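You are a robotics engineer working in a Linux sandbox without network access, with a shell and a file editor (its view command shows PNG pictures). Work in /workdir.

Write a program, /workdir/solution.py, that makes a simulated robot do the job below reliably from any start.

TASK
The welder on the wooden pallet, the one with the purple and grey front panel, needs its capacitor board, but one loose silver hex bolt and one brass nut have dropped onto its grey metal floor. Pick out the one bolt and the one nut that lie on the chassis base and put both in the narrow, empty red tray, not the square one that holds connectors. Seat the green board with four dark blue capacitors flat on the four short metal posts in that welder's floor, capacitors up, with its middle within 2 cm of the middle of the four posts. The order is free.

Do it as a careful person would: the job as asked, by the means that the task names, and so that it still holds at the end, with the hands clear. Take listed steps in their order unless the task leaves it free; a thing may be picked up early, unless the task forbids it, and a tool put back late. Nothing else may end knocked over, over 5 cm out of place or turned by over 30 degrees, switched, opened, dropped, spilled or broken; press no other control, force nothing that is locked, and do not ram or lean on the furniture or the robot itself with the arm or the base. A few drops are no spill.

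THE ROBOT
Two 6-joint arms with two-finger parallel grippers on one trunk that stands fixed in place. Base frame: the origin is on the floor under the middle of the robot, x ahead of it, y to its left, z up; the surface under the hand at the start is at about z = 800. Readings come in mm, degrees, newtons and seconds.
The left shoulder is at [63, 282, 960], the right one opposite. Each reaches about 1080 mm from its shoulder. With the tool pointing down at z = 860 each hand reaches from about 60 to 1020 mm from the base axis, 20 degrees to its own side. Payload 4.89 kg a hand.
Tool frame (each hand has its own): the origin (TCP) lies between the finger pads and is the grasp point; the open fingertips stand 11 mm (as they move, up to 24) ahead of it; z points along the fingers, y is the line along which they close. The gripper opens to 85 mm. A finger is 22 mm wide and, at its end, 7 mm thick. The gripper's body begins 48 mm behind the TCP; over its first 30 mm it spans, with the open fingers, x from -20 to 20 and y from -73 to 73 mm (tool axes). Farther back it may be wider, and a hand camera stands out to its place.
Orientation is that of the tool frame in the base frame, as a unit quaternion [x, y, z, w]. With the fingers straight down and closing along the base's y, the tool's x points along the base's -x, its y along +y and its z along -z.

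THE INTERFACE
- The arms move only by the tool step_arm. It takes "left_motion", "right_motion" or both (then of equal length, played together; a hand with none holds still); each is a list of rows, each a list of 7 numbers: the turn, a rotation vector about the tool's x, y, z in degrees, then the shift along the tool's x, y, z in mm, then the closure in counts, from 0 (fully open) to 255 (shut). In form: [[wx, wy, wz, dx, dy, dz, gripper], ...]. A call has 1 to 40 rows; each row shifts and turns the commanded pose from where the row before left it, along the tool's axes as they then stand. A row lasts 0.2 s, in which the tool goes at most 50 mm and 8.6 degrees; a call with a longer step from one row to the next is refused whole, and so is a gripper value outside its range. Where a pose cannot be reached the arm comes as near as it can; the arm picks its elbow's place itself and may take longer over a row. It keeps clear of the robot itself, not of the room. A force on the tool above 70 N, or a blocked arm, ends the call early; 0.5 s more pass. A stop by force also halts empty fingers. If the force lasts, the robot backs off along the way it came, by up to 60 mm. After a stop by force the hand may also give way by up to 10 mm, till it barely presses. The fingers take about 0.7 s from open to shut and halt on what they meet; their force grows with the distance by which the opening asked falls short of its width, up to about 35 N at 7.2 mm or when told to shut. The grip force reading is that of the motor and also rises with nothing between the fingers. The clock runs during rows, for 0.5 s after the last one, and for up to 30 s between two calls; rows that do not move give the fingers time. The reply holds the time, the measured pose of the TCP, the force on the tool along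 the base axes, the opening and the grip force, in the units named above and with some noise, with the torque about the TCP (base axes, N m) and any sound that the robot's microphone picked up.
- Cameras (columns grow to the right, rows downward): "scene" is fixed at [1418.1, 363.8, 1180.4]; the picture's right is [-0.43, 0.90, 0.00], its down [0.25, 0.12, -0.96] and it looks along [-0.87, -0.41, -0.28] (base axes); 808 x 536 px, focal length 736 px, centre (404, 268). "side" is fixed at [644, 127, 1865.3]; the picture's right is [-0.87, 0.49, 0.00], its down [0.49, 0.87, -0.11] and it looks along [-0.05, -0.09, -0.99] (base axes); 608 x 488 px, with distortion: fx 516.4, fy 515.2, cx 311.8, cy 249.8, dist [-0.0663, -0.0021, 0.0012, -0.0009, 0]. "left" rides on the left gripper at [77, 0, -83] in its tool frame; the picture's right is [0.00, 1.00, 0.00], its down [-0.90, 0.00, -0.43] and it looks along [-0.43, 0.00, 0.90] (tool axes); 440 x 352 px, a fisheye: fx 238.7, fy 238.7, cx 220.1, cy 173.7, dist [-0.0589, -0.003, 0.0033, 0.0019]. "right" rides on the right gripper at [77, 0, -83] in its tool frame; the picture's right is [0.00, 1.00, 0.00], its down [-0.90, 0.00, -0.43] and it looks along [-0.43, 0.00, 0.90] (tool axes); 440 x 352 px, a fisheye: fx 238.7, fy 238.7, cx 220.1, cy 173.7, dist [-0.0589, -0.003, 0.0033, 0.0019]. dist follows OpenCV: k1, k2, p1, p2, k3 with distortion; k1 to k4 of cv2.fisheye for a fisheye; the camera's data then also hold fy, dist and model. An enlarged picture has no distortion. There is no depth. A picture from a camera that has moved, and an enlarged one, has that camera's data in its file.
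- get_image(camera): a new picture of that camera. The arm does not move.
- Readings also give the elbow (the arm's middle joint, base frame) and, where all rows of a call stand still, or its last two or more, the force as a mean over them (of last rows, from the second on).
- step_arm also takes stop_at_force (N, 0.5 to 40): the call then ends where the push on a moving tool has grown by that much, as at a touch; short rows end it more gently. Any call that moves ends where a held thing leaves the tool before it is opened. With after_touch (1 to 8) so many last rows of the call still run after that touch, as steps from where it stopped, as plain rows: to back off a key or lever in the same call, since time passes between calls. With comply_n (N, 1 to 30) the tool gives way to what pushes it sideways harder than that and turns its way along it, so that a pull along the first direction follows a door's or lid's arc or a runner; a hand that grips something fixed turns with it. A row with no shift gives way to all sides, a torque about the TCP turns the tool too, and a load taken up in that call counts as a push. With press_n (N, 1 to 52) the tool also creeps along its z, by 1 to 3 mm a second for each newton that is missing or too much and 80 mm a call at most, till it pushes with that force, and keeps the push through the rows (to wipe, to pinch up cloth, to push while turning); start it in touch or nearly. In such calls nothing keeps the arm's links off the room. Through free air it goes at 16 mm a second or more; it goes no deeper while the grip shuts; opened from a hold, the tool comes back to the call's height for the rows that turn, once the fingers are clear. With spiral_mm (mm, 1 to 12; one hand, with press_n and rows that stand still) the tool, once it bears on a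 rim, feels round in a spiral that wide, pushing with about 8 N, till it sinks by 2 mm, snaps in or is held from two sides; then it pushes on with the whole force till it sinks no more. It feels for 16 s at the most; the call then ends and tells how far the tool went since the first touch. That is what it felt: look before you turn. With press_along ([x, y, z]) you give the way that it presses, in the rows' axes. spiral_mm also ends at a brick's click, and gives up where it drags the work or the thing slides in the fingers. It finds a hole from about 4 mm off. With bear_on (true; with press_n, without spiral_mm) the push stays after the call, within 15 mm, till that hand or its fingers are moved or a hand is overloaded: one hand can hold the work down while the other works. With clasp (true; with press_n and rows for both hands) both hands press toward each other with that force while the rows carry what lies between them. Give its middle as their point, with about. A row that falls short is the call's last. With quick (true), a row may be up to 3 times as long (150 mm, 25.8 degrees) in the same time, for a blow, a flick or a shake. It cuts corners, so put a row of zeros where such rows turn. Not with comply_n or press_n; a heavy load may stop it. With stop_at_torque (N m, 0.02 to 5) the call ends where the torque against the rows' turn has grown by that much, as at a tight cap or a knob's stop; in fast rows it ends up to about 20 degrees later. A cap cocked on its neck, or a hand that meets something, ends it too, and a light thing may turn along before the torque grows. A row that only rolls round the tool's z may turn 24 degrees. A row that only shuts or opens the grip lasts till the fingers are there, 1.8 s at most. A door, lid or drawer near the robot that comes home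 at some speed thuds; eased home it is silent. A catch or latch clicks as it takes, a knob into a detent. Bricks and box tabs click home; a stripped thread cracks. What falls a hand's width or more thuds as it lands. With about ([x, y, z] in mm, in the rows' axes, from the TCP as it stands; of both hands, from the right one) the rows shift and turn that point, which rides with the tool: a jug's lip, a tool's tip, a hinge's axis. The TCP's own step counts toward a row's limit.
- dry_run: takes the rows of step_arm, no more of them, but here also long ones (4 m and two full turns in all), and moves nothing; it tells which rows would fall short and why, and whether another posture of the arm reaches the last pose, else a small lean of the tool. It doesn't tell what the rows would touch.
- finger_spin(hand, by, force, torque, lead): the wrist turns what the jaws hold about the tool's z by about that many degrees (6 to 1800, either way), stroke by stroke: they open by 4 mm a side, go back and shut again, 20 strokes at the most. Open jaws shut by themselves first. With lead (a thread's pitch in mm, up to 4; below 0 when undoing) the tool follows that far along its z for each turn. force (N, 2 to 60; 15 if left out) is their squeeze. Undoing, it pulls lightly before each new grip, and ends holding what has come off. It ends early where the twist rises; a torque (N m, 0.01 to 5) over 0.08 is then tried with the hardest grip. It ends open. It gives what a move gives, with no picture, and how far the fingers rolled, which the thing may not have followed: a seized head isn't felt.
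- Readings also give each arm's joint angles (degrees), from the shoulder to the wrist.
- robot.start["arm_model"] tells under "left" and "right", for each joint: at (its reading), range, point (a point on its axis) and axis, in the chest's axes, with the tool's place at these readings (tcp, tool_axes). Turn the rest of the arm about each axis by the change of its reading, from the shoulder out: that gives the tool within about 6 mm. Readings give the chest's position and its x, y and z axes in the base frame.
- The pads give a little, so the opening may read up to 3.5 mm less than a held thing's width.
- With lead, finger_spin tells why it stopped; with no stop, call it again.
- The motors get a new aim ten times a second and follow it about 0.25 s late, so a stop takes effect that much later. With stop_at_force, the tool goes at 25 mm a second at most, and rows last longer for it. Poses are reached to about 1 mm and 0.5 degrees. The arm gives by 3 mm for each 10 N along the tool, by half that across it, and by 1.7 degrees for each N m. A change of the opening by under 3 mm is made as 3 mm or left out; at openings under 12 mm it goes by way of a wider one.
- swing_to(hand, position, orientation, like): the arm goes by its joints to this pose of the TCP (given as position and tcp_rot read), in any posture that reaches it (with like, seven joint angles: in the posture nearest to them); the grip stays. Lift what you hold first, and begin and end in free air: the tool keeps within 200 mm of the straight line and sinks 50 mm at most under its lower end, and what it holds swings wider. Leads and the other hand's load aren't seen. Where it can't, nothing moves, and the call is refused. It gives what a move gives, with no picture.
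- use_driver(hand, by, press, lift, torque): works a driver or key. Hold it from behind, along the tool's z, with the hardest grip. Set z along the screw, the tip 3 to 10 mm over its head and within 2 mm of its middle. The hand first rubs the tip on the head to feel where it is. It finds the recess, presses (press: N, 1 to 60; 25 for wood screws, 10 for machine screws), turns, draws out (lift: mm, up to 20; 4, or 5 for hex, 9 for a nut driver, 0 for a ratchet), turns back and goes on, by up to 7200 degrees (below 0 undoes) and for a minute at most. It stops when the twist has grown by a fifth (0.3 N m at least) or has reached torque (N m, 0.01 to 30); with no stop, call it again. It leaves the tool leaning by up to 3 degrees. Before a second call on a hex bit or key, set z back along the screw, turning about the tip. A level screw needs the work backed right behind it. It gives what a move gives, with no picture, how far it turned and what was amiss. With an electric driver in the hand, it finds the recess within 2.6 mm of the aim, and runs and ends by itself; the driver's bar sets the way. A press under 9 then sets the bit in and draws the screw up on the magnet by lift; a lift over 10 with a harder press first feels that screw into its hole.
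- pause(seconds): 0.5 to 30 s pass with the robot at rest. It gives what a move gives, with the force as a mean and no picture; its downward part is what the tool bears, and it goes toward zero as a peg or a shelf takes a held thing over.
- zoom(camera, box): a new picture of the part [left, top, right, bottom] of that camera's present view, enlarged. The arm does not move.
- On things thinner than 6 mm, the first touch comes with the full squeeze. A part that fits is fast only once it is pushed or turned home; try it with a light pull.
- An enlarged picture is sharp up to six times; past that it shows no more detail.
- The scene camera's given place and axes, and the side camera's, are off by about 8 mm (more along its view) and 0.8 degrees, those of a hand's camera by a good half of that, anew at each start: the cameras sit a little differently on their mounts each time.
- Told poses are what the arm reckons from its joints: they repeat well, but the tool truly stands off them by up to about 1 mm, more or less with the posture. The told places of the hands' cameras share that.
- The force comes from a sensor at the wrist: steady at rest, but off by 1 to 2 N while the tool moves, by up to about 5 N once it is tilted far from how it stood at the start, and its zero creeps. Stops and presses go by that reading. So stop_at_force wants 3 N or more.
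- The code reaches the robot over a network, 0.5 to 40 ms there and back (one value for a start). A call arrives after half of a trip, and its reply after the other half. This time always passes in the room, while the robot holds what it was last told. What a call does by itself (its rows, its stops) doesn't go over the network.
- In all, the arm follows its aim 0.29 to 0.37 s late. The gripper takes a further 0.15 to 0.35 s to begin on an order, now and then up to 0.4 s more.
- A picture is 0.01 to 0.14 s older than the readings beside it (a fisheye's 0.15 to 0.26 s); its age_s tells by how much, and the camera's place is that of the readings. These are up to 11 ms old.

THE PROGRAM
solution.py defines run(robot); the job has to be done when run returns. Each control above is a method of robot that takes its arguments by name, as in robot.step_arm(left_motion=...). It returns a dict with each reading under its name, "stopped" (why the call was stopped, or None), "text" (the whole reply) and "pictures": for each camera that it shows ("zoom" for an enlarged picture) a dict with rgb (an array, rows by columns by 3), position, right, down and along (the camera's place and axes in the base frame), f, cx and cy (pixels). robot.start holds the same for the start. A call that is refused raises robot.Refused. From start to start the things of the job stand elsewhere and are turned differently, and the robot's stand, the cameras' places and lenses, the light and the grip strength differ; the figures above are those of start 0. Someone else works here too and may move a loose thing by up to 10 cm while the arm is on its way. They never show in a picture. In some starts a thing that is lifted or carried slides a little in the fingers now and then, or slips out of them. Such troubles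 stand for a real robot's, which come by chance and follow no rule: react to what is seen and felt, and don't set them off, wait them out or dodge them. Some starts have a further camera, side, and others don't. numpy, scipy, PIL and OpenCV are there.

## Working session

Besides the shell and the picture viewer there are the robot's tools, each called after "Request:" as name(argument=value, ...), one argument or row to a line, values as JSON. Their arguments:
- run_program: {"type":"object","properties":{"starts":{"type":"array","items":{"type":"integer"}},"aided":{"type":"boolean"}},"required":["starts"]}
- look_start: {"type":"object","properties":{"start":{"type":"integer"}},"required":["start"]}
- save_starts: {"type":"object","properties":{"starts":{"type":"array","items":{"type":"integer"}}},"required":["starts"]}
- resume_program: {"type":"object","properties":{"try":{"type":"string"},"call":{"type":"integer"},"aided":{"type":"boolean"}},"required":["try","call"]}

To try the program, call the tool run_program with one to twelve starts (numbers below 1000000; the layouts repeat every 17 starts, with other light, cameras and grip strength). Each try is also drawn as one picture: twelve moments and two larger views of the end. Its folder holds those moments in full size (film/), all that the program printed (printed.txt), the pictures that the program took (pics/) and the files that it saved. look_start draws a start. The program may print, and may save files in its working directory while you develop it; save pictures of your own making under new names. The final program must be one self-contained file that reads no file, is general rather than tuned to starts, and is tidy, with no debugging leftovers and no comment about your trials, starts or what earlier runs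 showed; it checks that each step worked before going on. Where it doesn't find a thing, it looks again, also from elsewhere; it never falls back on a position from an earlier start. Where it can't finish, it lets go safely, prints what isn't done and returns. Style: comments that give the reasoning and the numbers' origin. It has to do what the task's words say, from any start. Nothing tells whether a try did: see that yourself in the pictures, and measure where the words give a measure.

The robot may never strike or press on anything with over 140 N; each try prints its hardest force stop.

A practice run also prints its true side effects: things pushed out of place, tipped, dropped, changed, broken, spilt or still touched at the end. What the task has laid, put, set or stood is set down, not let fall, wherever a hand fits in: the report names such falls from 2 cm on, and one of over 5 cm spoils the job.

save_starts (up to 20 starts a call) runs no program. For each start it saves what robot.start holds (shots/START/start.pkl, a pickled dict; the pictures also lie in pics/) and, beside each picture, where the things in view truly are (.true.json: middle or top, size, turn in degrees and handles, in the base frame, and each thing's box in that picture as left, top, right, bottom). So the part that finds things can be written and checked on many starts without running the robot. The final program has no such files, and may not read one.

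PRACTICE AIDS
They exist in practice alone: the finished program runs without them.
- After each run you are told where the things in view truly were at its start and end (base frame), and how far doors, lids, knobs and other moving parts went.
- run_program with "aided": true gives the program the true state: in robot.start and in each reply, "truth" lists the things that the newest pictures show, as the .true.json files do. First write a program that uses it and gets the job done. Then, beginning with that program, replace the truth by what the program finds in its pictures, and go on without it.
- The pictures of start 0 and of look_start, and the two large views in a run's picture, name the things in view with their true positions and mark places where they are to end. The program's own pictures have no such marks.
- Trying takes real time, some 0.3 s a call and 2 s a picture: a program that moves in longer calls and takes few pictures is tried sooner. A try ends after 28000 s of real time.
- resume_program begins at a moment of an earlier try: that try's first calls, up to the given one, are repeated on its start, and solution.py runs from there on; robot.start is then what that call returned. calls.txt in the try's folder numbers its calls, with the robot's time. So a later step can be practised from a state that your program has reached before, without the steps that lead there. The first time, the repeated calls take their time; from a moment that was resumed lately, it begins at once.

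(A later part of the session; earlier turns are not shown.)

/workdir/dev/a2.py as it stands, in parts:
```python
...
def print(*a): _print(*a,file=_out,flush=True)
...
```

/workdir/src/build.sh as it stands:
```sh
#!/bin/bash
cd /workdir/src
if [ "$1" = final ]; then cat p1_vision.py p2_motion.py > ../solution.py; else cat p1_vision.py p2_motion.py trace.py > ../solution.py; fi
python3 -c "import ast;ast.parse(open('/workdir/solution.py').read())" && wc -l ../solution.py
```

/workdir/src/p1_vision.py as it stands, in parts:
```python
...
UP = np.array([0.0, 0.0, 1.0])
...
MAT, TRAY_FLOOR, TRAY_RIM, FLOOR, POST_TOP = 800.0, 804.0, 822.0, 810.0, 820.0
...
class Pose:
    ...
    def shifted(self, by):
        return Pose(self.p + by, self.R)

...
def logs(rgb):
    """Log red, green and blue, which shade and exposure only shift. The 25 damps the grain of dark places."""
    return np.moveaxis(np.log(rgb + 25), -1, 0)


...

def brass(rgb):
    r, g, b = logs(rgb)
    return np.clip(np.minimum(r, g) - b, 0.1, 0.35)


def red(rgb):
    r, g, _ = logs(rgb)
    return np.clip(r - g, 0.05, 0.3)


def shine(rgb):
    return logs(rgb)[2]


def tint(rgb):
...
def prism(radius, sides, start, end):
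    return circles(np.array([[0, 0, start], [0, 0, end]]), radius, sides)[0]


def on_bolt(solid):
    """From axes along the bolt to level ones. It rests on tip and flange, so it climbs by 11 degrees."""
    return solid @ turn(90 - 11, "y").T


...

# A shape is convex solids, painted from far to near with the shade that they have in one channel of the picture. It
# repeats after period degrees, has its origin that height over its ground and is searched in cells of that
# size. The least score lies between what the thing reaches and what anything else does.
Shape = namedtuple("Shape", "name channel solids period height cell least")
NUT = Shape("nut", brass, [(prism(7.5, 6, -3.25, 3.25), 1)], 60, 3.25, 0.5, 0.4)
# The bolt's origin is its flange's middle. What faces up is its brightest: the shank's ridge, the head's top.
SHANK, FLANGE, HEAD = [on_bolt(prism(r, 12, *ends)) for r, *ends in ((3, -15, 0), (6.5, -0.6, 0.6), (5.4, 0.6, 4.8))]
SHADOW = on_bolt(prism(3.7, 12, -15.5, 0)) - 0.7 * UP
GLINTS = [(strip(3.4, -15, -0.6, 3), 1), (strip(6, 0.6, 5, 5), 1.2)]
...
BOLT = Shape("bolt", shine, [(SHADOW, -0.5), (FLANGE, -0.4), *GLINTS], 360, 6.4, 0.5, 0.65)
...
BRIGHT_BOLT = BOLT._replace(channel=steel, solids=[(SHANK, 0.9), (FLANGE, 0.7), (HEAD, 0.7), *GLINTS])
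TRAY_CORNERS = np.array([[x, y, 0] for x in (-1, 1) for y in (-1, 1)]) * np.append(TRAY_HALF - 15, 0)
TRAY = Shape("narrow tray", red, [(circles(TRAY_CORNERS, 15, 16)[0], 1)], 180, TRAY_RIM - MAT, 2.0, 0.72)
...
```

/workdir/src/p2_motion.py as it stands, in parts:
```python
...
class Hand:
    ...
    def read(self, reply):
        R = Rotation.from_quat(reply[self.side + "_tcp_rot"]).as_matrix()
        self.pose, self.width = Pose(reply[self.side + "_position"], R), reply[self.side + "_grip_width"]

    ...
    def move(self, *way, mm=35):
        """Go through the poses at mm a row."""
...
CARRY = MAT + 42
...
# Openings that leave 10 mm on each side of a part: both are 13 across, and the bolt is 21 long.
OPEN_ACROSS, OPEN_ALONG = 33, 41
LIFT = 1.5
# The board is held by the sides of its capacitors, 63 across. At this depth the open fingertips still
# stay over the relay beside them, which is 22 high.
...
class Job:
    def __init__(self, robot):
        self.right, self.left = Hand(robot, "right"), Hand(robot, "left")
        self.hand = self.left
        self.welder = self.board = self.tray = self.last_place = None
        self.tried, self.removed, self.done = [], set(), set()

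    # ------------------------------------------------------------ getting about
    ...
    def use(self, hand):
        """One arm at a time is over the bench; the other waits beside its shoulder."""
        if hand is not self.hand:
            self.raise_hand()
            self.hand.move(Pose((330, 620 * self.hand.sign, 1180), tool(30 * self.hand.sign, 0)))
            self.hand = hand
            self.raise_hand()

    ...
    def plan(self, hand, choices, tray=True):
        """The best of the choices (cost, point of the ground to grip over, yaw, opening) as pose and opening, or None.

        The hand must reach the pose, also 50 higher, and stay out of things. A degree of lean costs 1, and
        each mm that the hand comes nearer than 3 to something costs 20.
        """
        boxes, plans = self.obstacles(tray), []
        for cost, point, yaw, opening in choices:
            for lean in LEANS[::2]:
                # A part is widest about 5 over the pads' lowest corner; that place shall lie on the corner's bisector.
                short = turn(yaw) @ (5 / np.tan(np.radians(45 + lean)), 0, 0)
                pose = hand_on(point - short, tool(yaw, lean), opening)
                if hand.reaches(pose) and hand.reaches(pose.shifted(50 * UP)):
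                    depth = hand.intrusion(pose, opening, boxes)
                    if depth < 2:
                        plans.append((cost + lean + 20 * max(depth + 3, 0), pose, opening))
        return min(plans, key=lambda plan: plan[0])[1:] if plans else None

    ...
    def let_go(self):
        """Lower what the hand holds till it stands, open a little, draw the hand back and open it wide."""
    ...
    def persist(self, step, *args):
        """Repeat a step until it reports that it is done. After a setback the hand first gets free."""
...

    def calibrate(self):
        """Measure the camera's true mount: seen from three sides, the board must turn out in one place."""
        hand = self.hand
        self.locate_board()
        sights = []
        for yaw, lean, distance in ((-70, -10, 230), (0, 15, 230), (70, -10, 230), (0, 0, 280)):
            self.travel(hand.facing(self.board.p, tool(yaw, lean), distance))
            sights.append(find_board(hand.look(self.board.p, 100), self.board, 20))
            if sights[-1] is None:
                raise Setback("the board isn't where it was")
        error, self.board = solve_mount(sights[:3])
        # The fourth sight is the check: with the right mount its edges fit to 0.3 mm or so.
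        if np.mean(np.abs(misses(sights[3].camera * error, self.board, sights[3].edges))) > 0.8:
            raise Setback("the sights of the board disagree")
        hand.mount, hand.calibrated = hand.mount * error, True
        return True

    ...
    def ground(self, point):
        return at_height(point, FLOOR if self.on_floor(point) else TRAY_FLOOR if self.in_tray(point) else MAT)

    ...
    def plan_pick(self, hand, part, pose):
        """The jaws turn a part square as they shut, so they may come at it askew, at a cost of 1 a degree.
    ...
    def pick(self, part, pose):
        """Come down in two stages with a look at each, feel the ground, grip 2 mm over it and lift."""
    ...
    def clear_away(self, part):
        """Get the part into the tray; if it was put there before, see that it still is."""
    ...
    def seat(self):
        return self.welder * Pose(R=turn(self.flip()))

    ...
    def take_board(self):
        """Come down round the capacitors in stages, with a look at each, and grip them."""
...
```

```bash
cd /workdir/src && cat -n p2_motion.py | sed -n 340,660p
```

```text
   340	            self.travel(hand.facing(self.board.p, tool(yaw, lean), distance))
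   341	            sights.append(find_board(hand.look(self.board.p, 100), self.board, 20))
   342	            if sights[-1] is None:
   343	                raise Setback("the board isn't where it was")
   344	        error, self.board = solve_mount(sights[:3])
   345	        # The fourth sight is the check: with the right mount its edges fit to 0.3 mm or so.
   346	        if np.mean(np.abs(misses(sights[3].camera * error, self.board, sights[3].edges))) > 0.8:
   347	            raise Setback("the sights of the board disagree")
   348	        hand.mount, hand.calibrated = hand.mount * error, True
   349	        return True
   350	
   351	    def locate_welder(self):
   352	        """Scan the pallet from above the panels for the four posts, then measure them from close by."""
   353	        hand = self.hand
   354	        for x in (900, 780, 1020):
   355	            for y in (-100, -250, 50):
   356	                middle = np.array([x, y, POST_TOP])
   357	                self.travel(Pose((min(x - 160, 740), y, 1110), tool(0, 8)))
   358	                rough = find_posts(hand.look(middle, 150), Pose(middle), 100, range(-30, 31), 0.7)
   359	                if rough:
   360	                    self.welder = rough
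   361	                    self.stand_over(rough.p)
   362	                    fine = find_posts(hand.look(rough.p, 110), rough, 10, np.arange(-3, 3.1, 0.25), 0.35)
   363	                    if fine:
   364	                        self.welder = fine
   365	                        return True
   366	        raise Setback("the welder's posts aren't to be seen")
   367	
   368	    # ------------------------------------------------------------ the nut and the bolt
   369	
   370	    def on_floor(self, points):
   371	        return self.welder is not None and self.welder.covers(points, FLOOR_HALF)
   372	
   373	    def between_posts(self, points):
   374	        """The floor without the posts, which are of the same steel as the bolt."""
   375	        gaps = np.linalg.norm((points[..., None, :] - self.welder(POSTS))[..., :2], axis=-1)
   376	        return self.on_floor(points) & (gaps.min(axis=-1) > 8)
   377	
   378	    def in_tray(self, points):
   379	        return self.tray is not None and self.tray.covers(points, TRAY_INSIDE - 4)
   380	
   381	    def on_bench(self, points):
   382	        """The open mat and pallet, without the things whose screws, rims or leads might pass for a part."""
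   383	        bench = self.welder.inverse()(points)[..., 0] < -65
   384	        for frame, low, high in self.obstacles():
   385	            bench &= ~(frame * Pose(np.add(low, high) / 2)).covers(points, np.subtract(high, low)[:2] / 2 + 3)
   386	        return bench
   387	
   388	    def ground(self, point):
   389	        return at_height(point, FLOOR if self.on_floor(point) else TRAY_FLOOR if self.in_tray(point) else MAT)
   390	
   391	    def see(self, part, near, spread, least=1.0):
   392	        """The part's pose, on whichever ground it lies within spread of the point, or None.
   393	
   394	        A lower score will do in the tray, where there is little to mistake a part for.
   395	        """
   396	        view = self.hand.look(self.ground(near), spread + 20)
   397	        for z, allowed, enough, bolts in ((FLOOR, self.between_posts, least, (BOLT, TINTED_BOLT)),
   398	                                          (TRAY_FLOOR, self.in_tray, min(least, 0.88), (BRIGHT_BOLT,)),
   399	                                          (MAT, self.on_bench, least, (BRIGHT_BOLT,))):
   400	            shapes = bolts if part is BOLT else (NUT,)
   401	            score, pose = max((find_shape(view, shape, at_height(near, z), spread, allowed) for shape in shapes),
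   402	                              key=lambda found: found[0])
   403	            if score > enough:
   404	                return pose
   405	        return None
   406	
   407	    def locate_part(self, part):
   408	        """Look where the hand last was with the part, on the floor, in the tray and farther round, from three sides."""
   409	        places = [(self.welder.p, 110), (self.tray.p, 55)]
   410	        if self.last_place is not None:
   411	            places = [(self.last_place, 20), (self.last_place, 70)] + places
   412	        places += [(point, 70) for point in circles([places[0][0]], 120, 6)[0]]
   413	        for swing in (0, 40, -40):
   414	            for place, spread in places:
   415	                self.stand_over(self.ground(place), swing)
   416	                pose = self.see(part, place, spread)
   417	                if pose:
   418	                    return pose
   419	        raise Failure(f"the {part.name} isn't to be seen")
   420	
   421	    def plan_pick(self, hand, part, pose):
   422	        """The jaws turn a part square as they shut, so they may come at it askew, at a cost of 1 a degree.
   423	
   424	        Where a part is still there after a try, the hand rather comes from another side.
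   425	        """
   426	        choices, z = [], self.ground(pose.p)[2]
   427	        failed = np.array([yaw for place, yaw in self.tried if place.gap(pose) < 8])
   428	        for yaw in hand.heading(pose.p) + np.arange(-90, 91, 5):
   429	            cost = abs(yaw - hand.heading(pose.p)) / 4 + 50 * np.sum(np.abs(wrap(failed - yaw)) < 18)
   430	            askew = abs(wrap(yaw - pose.yaw, min(part.period, 180)))
   431	            if askew <= 30:
   432	                choices.append((cost + askew, at_height(pose.p, z), yaw, OPEN_ACROSS))
   433	            elif askew >= 75:
   434	                choices.append((cost + 120 - askew, at_height(pose((-5, 0, 0)), z), yaw, OPEN_ALONG))
   435	        return self.plan(hand, choices)
   436	
   437	    def pick(self, part, pose):
   438	        """Come down in two stages with a look at each, feel the ground, grip 2 mm over it and lift."""
   439	        hand = self.hand
   440	        grip, opening = self.plan_pick(hand, part, pose)
   441	        self.tried.append((pose, grip.yaw))
   442	        self.travel(drawn_back(grip, CRUISE))
   443	        hand.jaws(opening)
   444	        # At 15 the fingertips are still over the posts and lips. The second look must bear out the first.
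   445	        for height, leeway in ((50, 15), (15, 3)):
   446	            hand.move(drawn_back(grip, grip.p[2] + height), mm=20)
   447	            seen = self.see(part, pose.p, 20, least=0.75)
   448	            if seen is None or seen.gap(pose) > leeway:
   449	                raise Setback(f"the {part.name} isn't where it was")
   450	            grip, pose = grip.shifted(at_height(seen.p - pose.p, 0)), seen
   451	        hand.move(grip.shifted(14 * UP))
   452	        hand.feel(grip.shifted(-6 * UP), 4)
   453	        if hand.pose.p[2] > grip.p[2] + 4:
   454	            raise Setback(f"the fingers met something beside the {part.name}")
   455	        # The fingertips come forward by over 1 mm as they shut.
   456	        hand.move(hand.pose.shifted(LIFT * UP))
   457	        hand.jaws(0)
   458	        if not hand.holding or hand.width > 24:
   459	            hand.jaws(opening)
   460	            raise Setback(f"the fingers missed the {part.name}")
   461	        self.tried.clear()
   462	        hand.move(hand.pose.shifted((CARRY - hand.tips[2]) * UP), mm=12)
   463	
   464	    def carry_part(self, drop):
   465	        """Carry low to over that pose, and only as much higher as it takes to keep 8 mm from things on the way."""
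   466	        hand = self.hand
   467	        way = [drop.shifted((CARRY - drop(lowest_edge(hand.width))[2]) * UP)]
   468	        if self.in_welder(hand.pose):
   469	            # This lane leads out between the dish of screws and the breaker.
   470	            x, R = min(self.welder.inverse()(hand.tips)[0], -40), tool(0, 180 - hand.pose.tilt)
   471	            way = [self.welder * hand_on((s, 45, CARRY - POST_TOP), R, hand.width) for s in (x, GATE - 30)] + way
   472	        poses = [hand.pose]
   473	        for pose in way:
   474	            poses += poses[-1].steps_to(pose, 20, 6)
   475	        boxes = self.obstacles()
   476	        lifts = [next((z for z in range(0, 50, 5) if hand.intrusion(pose.shifted(z * UP), hand.width, boxes) < -8), 0)
   477	                 for pose in poses]
   478	        hand.move(*[pose.shifted(z * UP) for pose, z in zip(poses, maximum_filter1d(lifts, 3))], mm=30)
   479	        if not hand.holding:
   480	            raise Setback("the fingers are empty")
   481	
   482	    def plan_drop(self, hand, point):
   483	        """The pose that sets a held part down on the point, or None."""
   484	        yaws = hand.heading(point) + np.arange(-60, 61, 15)
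   485	        choices = [(abs(yaw - hand.heading(point)) / 4, point, yaw, 25) for yaw in yaws]
   486	        plan = self.plan(hand, choices, tray=not self.in_tray(point))
   487	        return plan and plan[0]
   488	
   489	    def tray_spot(self, part):
   490	        """Each part has its own end of the tray, so that the fingers don't land on the other."""
   491	        return at_height(self.tray((18 if part is NUT else -18, 0, 0)), TRAY_FLOOR)
   492	
   493	    def relay_spot(self):
   494	        """The place on the open mat, in both arms' reach, that is farthest from board and tray."""
   495	        spots = [np.array([x, y, MAT]) for x in range(420, 621, 25) for y in range(-100, 201, 25)]
   496	        spots = [p for p in spots if self.welder.inverse()(p)[0] < GATE - 70]
   497	        return max(spots, key=lambda p: min(np.linalg.norm(p - thing.p) for thing in (self.board, self.tray)))
   498	
   499	    def deliver(self, part):
   500	        """Bring the held part over its place in the tray or, if this arm can't reach that, over the open mat."""
   501	        hand = self.hand
   502	        for _ in range(TRIES):
   503	            drop = self.plan_drop(hand, self.tray_spot(part))
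   504	            if drop is None:
   505	                drop = self.plan_drop(hand, self.relay_spot())
   506	                if drop is None:
   507	                    raise Setback(f"there is no room to put the {part.name} down")
   508	                self.carry_part(drop)
   509	                return
   510	            self.carry_part(drop)
   511	            # The fingers hide some of the tray now, and no other one is near, so a lower score will do.
   512	            former = self.tray
   513	            score, tray = find_shape(hand.look(), TRAY, at_height(former.p, MAT), 120)
   514	            if score < 0.76:
   515	                break
   516	            self.note_tray(tray)
   517	            if self.tray.gap(former) < 4 and abs(self.tray.yaw - former.yaw) < 10:
   518	                return
   519	        raise Setback("the tray isn't where it was")
   520	
   521	    def stow(self, part):
   522	        """One go at getting the part into the tray; True once it is seen there."""
   523	        pose = self.locate_part(part)
   524	        if self.in_tray(pose.p):
   525	            return True
   526	        # The welder stands before the right arm; the left one would have to lean far in, past the rear panel.
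   527	        hands = [self.right] if self.in_welder(pose) else [self.right, self.left]
   528	        able = [hand for hand in hands if self.plan_pick(hand, part, pose)]
   529	        if not able:
   530	            raise Setback(f"no hand can get at the {part.name}")
   531	        # An arm that can't reach the tray hands the part on to the other by way of the mat.
   532	        self.use(next((hand for hand in able if self.plan_drop(hand, self.tray_spot(part))), able[0]))
   533	        if not self.hand.calibrated:
   534	            self.persist(self.calibrate)
   535	        self.pick(part, pose)
   536	        self.deliver(part)
   537	        self.let_go()
   538	        self.removed.add(part.name)
   539	        return False
   540	
   541	    def clear_away(self, part):
   542	        """Get the part into the tray; if it was put there before, see that it still is."""
   543	        self.use(self.right)
   544	        self.persist(self.survey)
   545	        self.last_place = self.tray_spot(part) if part.name in self.removed else None
   546	        self.done.discard(part.name)
   547	        try:
   548	            self.persist(self.stow, part)
   549	            self.done.add(part.name)
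   550	        except Failure as failure:
   551	            # The board mustn't cover a loose part, but the work can go on once that is out of the welder.
   552	            if part.name not in self.removed:
   553	                raise
   554	            print("going on, though:", failure)
   555	            self.let_go()
   556	
   557	    # ------------------------------------------------------------ the board
   558	
   559	    def flip(self):
   560	        """The posts take the board either way round, so it goes in the way nearer to how it lies."""
   561	        return 180 * round(wrap(self.board.yaw - self.welder.yaw) / 180)
   562	
   563	    def seat(self):
   564	        return self.welder * Pose(R=turn(self.flip()))
   565	
   566	    def is_seated(self):
   567	        """The board's holes are 7 in from its edges, so within 4 mm all four corners lie well on their posts."""
   568	        return np.linalg.norm(self.board(POSTS) - self.seat()(POSTS), axis=1).max() < 4
   569	
   570	    def sight_board(self):
   571	        """See the board anew from where the hand is, and tell how far it is from where it was thought to be."""
   572	        sight = find_board(self.hand.look(), self.board, 20)
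   573	        if sight is None:
   574	            raise Setback("the board isn't where it was")
   575	        moved, self.board = sight.pose.gap(self.board), sight.pose
   576	        return moved
   577	
   578	    def take_board(self):
   579	        """Come down round the capacitors in stages, with a look at each, and grip them."""
   580	        hand = self.hand
   581	        grips = [Pose(BOARD_GRIP, tool(self.flip(), lean)) for lean in LEANS]
   582	        grips = [grip for grip in grips if hand.reaches((self.seat() * grip).shifted(25 * UP))]
   583	        if not grips:
   584	            raise Setback("the posts are out of reach")
   585	        # The hand leans 5 degrees more than the reach needs, as room to level the board by if it tips.
   586	        grip = grips[min(5, len(grips) - 1)]
   587	        self.travel(drawn_back(self.board * grip, CRUISE))
   588	        self.sight_board()
   589	        # At 35 the fingertips are still over the capacitors. The later looks must bear out the first.
   590	        hand.move(drawn_back(self.board * grip, self.board(grip.p)[2] + 35), mm=20)
   591	        if self.sight_board() > 3:
   592	            raise Setback("the board has moved")
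   593	        if hand.feel(self.board * grip, 8, mm=5) or self.sight_board() > 4:
   594	            raise Setback("the board isn't between the fingers")
   595	        hand.jaws(0)
   596	        if not 55 < hand.width < 70:
   597	            hand.jaws(85)
   598	            raise Setback("the fingers missed the capacitors")
   599	
   600	    def carry_board(self, place, mm):
   601	        """Bring the held board to that place, level unless the reach needs it tipped about its near edge."""
   602	        hand = self.hand
   603	        hold = hand.pose.inverse() * self.board
   604	        ahead = np.sign(place.R[0, 0])
   605	        poses = [place.pitched(-ahead * angle, (-ahead * BOARD_HALF[0], 0, 0)) * hold.inverse() for angle in range(15)]
   606	        try:
   607	            hand.move(next((pose for pose in poses if hand.reaches(pose)), poses[-1]), mm=mm)
   608	        finally:
   609	            self.board = hand.pose * hold
   610	        if not hand.holding:
   611	            raise Setback("the fingers are empty")
   612	
   613	    def seat_board(self):
   614	        """One go at seating the board; True once it is seen flat on the posts."""
   615	        self.locate_board()
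   616	        if self.is_seated():
   617	            return True
   618	        self.take_board()
   619	        over = self.seat().shifted((CARRY - POST_TOP) * UP)
   620	        legs = [(Pose(at_height(self.board.p, CARRY), turn(self.board.yaw)), 10)]
   621	        if self.board.gap(over) > 200:
   622	            legs.append((over.shifted(self.welder.R @ (GATE - 30, 0, 0)), 20))
   623	        legs += [(over, 20), (self.seat().shifted(10 * UP), 6)]
   624	        # The board may slide or tip in the fingers, so how it sits in them is seen anew after each leg.
   625	        for place, mm in legs:
   626	            self.carry_board(place, mm)
   627	            self.sight_board()
   628	        self.carry_board(self.seat().shifted(6 * UP), 4)
   629	        self.let_go()
   630	        return False
   631	
   632	    # ------------------------------------------------------------ all of it
   633	
   634	    def work(self):
   635	        """The parts come first, as the board covers them. At the end they are looked at once more."""
   636	        self.use(self.right)
   637	        self.persist(self.calibrate)
   638	        self.persist(self.locate_welder)
   639	        for part in (NUT, BOLT):
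   640	            self.clear_away(part)
   641	        self.use(self.right)
   642	        self.persist(self.seat_board)
   643	        self.done.add("board")
   644	        for part in (NUT, BOLT):
   645	            self.clear_away(part)
   646	
   647	
   648	def run(robot):
   649	    job = Job(robot)
   650	    for stage in (job.work, job.let_go, job.raise_hand):
   651	        try:
   652	            stage()
   653	        except (Setback, Failure, robot.Refused) as trouble:
   654	            print("stopped:", trouble)
   655	    undone = [name for name in (NUT.name, BOLT.name, "board") if name not in job.done]
   656	    print("not seen in its place: " + ", ".join(undone) if undone else "nut and bolt are in the tray, the board is seated")
```

```bash
cd /workdir/src && cp p1_vision.py p1_vision.v013.py && cp p2_motion.py p2_motion.v013.py && python3 - <<'EOF'
import re
def sub(path, pairs):
    s = open(path).read()
    for a, b in pairs:
        assert s.count(a) == 1, (s.count(a), a)
        s = s.replace(a, b)
    open(path, "w").write(s)

sub("p1_vision.py", [
('''def brass(rgb):
    r, g, b = logs(rgb)
''', '''def brass(rgb):
    """Yellowness, clipped to the span between the floor's and the nut's, so that nothing else stands out more."""
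    r, g, b = logs(rgb)
'''),
('''def red(rgb):
    r, g, _ = logs(rgb)
''', '''def red(rgb):
    """Redness, clipped so that the tray's lit and shaded faces look alike."""
    r, g, _ = logs(rgb)
'''),
('''def shine(rgb):
    return logs(rgb)[2]
''', '''def shine(rgb):
    """Brightness in the blue, where steel is bright and brass is dark."""
    return logs(rgb)[2]
'''),
('''# A shape is convex solids, painted from far to near with the shade that they have in one channel of the picture. It
# repeats after period degrees, has its origin that height over its ground and is searched in cells of that
# size. The least score lies between what the thing reaches and what anything else does.
''', '''# A shape is convex solids, painted from far to near with the shade that they have in one channel of the
# picture. It repeats after period degrees, has its origin that height over its ground and is searched in
# cells of that size. The least score lies between what the thing reaches and what anything else does.
'''),
('''SHANK, FLANGE, HEAD = [on_bolt(prism(r, 12, *ends)) for r, *ends in ((3, -15, 0), (6.5, -0.6, 0.6), (5.4, 0.6, 4.8))]
''', '''SHANK = on_bolt(prism(3, 12, -15, 0))
FLANGE = on_bolt(prism(6.5, 12, -0.6, 0.6))
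HEAD = on_bolt(prism(5.4, 12, 0.6, 4.8))
'''),
('''TRAY_CORNERS = np.array(''', '''# The tray's rim is a rectangle whose corners are rounded by 15.
TRAY_CORNERS = np.array('''),
])

sub("p2_motion.py", [
('''OPEN_ACROSS, OPEN_ALONG = 33, 41
LIFT = 1.5
''', '''OPEN_ACROSS, OPEN_ALONG = 33, 41
'''),
('''    def pick(self, part, pose):
        """Come down in two stages with a look at each, feel the ground, grip 2 mm over it and lift."""
        hand = self.hand
        grip, opening = self.plan_pick(hand, part, pose)
''', '''    def pick(self, part, pose, grip, opening):
        """Come down in two stages with a look at each, feel for the ground, grip just over it and lift."""
        hand = self.hand
'''),
('''        # The fingertips come forward by over 1 mm as they shut.
        hand.move(hand.pose.shifted(LIFT * UP))
''', '''        # The fingertips come forward by over 1 mm as they shut, and mustn't scrape the ground.
        hand.move(hand.pose.shifted(1.5 * UP))
'''),
('''        if not hand.holding or hand.width > 24:
''', '''        # Nothing wider than the bolt's length, 21, can be one of the parts.
        if not hand.holding or hand.width > 24:
'''),
('''        able = [hand for hand in hands if self.plan_pick(hand, part, pose)]
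''', '''        plans = {hand: self.plan_pick(hand, part, pose) for hand in hands}
        able = [hand for hand in hands if plans[hand]]
'''),
('''        self.pick(part, pose)
''', '''        self.pick(part, pose, *plans[self.hand])
'''),
('''        """The best of the choices (cost, point of the ground to grip over, yaw, opening) as pose and opening, or None.
''', '''        """The best of the choices (cost, point of the ground, yaw, opening) as pose and opening, or None.
'''),
('''                # A part is widest about 5 over the pads' lowest corner; that place shall lie on the corner's bisector.
''', '''                # A part is widest about 5 over the ground; that place shall lie on the bisector of the pads' corner.
'''),
('''        """Look where the hand last was with the part, on the floor, in the tray and farther round, from three sides."""
''', '''        """Look where the hand last had the part, on the floor, in the tray and farther round, from three sides."""
'''),
('''        """The parts come first, as the board covers them. At the end they are looked at once more."""
        self.use(self.right)
        self.persist(self.calibrate)
        self.persist(self.locate_welder)
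        for part in (NUT, BOLT):
            self.clear_away(part)
        self.use(self.right)
        self.persist(self.seat_board)
        self.done.add("board")
        for part in (NUT, BOLT):
            self.clear_away(part)
''', '''        """The parts come first, as the board covers them. A second round sees that all is still in its place."""
        self.use(self.right)
        self.persist(self.calibrate)
        self.persist(self.locate_welder)
        for _ in range(2):
            self.clear_away(NUT)
            self.clear_away(BOLT)
            self.fit_in_board()
'''),
('''        self.let_go()
        return False

    # ------------------------------------------------------------ all of it
''', '''        self.let_go()
        return False

    def fit_in_board(self):
        """Seat the board; if it was seated before, see that it still is."""
        self.use(self.right)
        self.done.discard("board")
        self.persist(self.seat_board)
        self.done.add("board")

    # ------------------------------------------------------------ all of it
'''),
('''    print("not seen in its place: " + ", ".join(undone) if undone else "nut and bolt are in the tray, the board is seated")
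''', '''    if undone:
        print("not done, or not seen in its place:", ", ".join(undone))
    else:
        print("the nut and the bolt are in the narrow tray, and the board is seated")
'''),
('''        self.tried, self.removed, self.done = [], set(), set()
''', '''        # Picks that failed (the part's pose, the hand's yaw), parts taken out of the welder, things seen in place.
        self.tried, self.removed, self.done = [], set(), set()
'''),
('''    def calibrate(self):
        """Measure''', '''    def calibrate(self):
        """Measure'''),
('''    def take_board(self):
        """Come down round the capacitors in stages, with a look at each, and grip them."""
''', '''    def take_board(self):
        """Come down round the capacitors in stages, with a look at each, and grip them."""
'''),
('''        over = self.seat().shifted((CARRY - POST_TOP) * UP)
''', '''        # Straight up, to the gate unless the board is near the posts already, over the posts, and nearly down.
        over = self.seat().shifted((CARRY - POST_TOP) * UP)
'''),
])
s = open("p2_motion.py").read().replace("fit_in_board", "install_board")
open("p2_motion.py", "w").write(s)
EOF
./build.sh final; awk 'length > 118 {print FILENAME": "FNR": "length}' ../solution.py; python3 -m pyflakes ../solution.py 2>&1 | head; python3 - <<'EOF'
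import ast,re,collections
src=open('/workdir/solution.py').read()
t=ast.parse(src)
names=set()
for n in ast.walk(t):
    if isinstance(n,(ast.FunctionDef,ast.ClassDef)): names.add(n.name)
for n in t.body:
    if isinstance(n,ast.Assign):
        for x in ast.walk(n.targets[0]):
            if isinstance(x,ast.Name): names.add(x.id)
for n in sorted(names):
    c=len(re.findall(r'\b'+n+r'\b',src))
    if c<2: print('unused',n)
print(re.findall(r'(?i).*\b(trial|run \d|start \d|earlier run|debug)\b.*',src))
EOF
tail -c 400 p1_vision.py | cat -A | tail -3; sed -n 395,410p ../solution.py
```

```text
1067 ../solution.py
../solution.py: 1008: 119
python3.13: No module named pyflakes
unused __call__
unused __mul__
[]
    within = pose.covers(chart.points, 8 * shape.cell) & allowed(chart.points)$
    value, pose = match(chart, shape, pose.yaw + np.arange(-10, 11, 2.5), within)$
    return value / shape.least, pose$
    within = frame.covers(chart.points, spread) & allowed(chart.points)
    if not within.any():
        return 0, None
    _, pose = match(chart, shape, range(0, shape.period, 10), within)
    chart = Chart(view, Pose(pose.p), 56 * shape.cell, shape.cell / 2)
    within = pose.covers(chart.points, 8 * shape.cell) & allowed(chart.points)
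    value, pose = match(chart, shape, pose.yaw + np.arange(-10, 11, 2.5), within)
    return value / shape.least, pose

# ---------------------------------------------------------------- the hand

# The arm is nearly 0.4 s late, so two still rows let it arrive.
ARRIVE = [[0] * 6] * 2


class Setback(Exception):
```

```bash
cd /workdir/src && printf '\n' >> p1_vision.py && ./build.sh final && sed -n 400,408p ../solution.py && md5sum ../solution.py && grep -c "trace\|pickle\|open(" ../solution.py
```

```text
1068 ../solution.py
    within = pose.covers(chart.points, 8 * shape.cell) & allowed(chart.points)
    value, pose = match(chart, shape, pose.yaw + np.arange(-10, 11, 2.5), within)
    return value / shape.least, pose


# ---------------------------------------------------------------- the hand

# The arm is nearly 0.4 s late, so two still rows let it arrive.
ARRIVE = [[0] * 6] * 2
d25397df2ed3619fba582ad94d2763f3  ../solution.py
0
```

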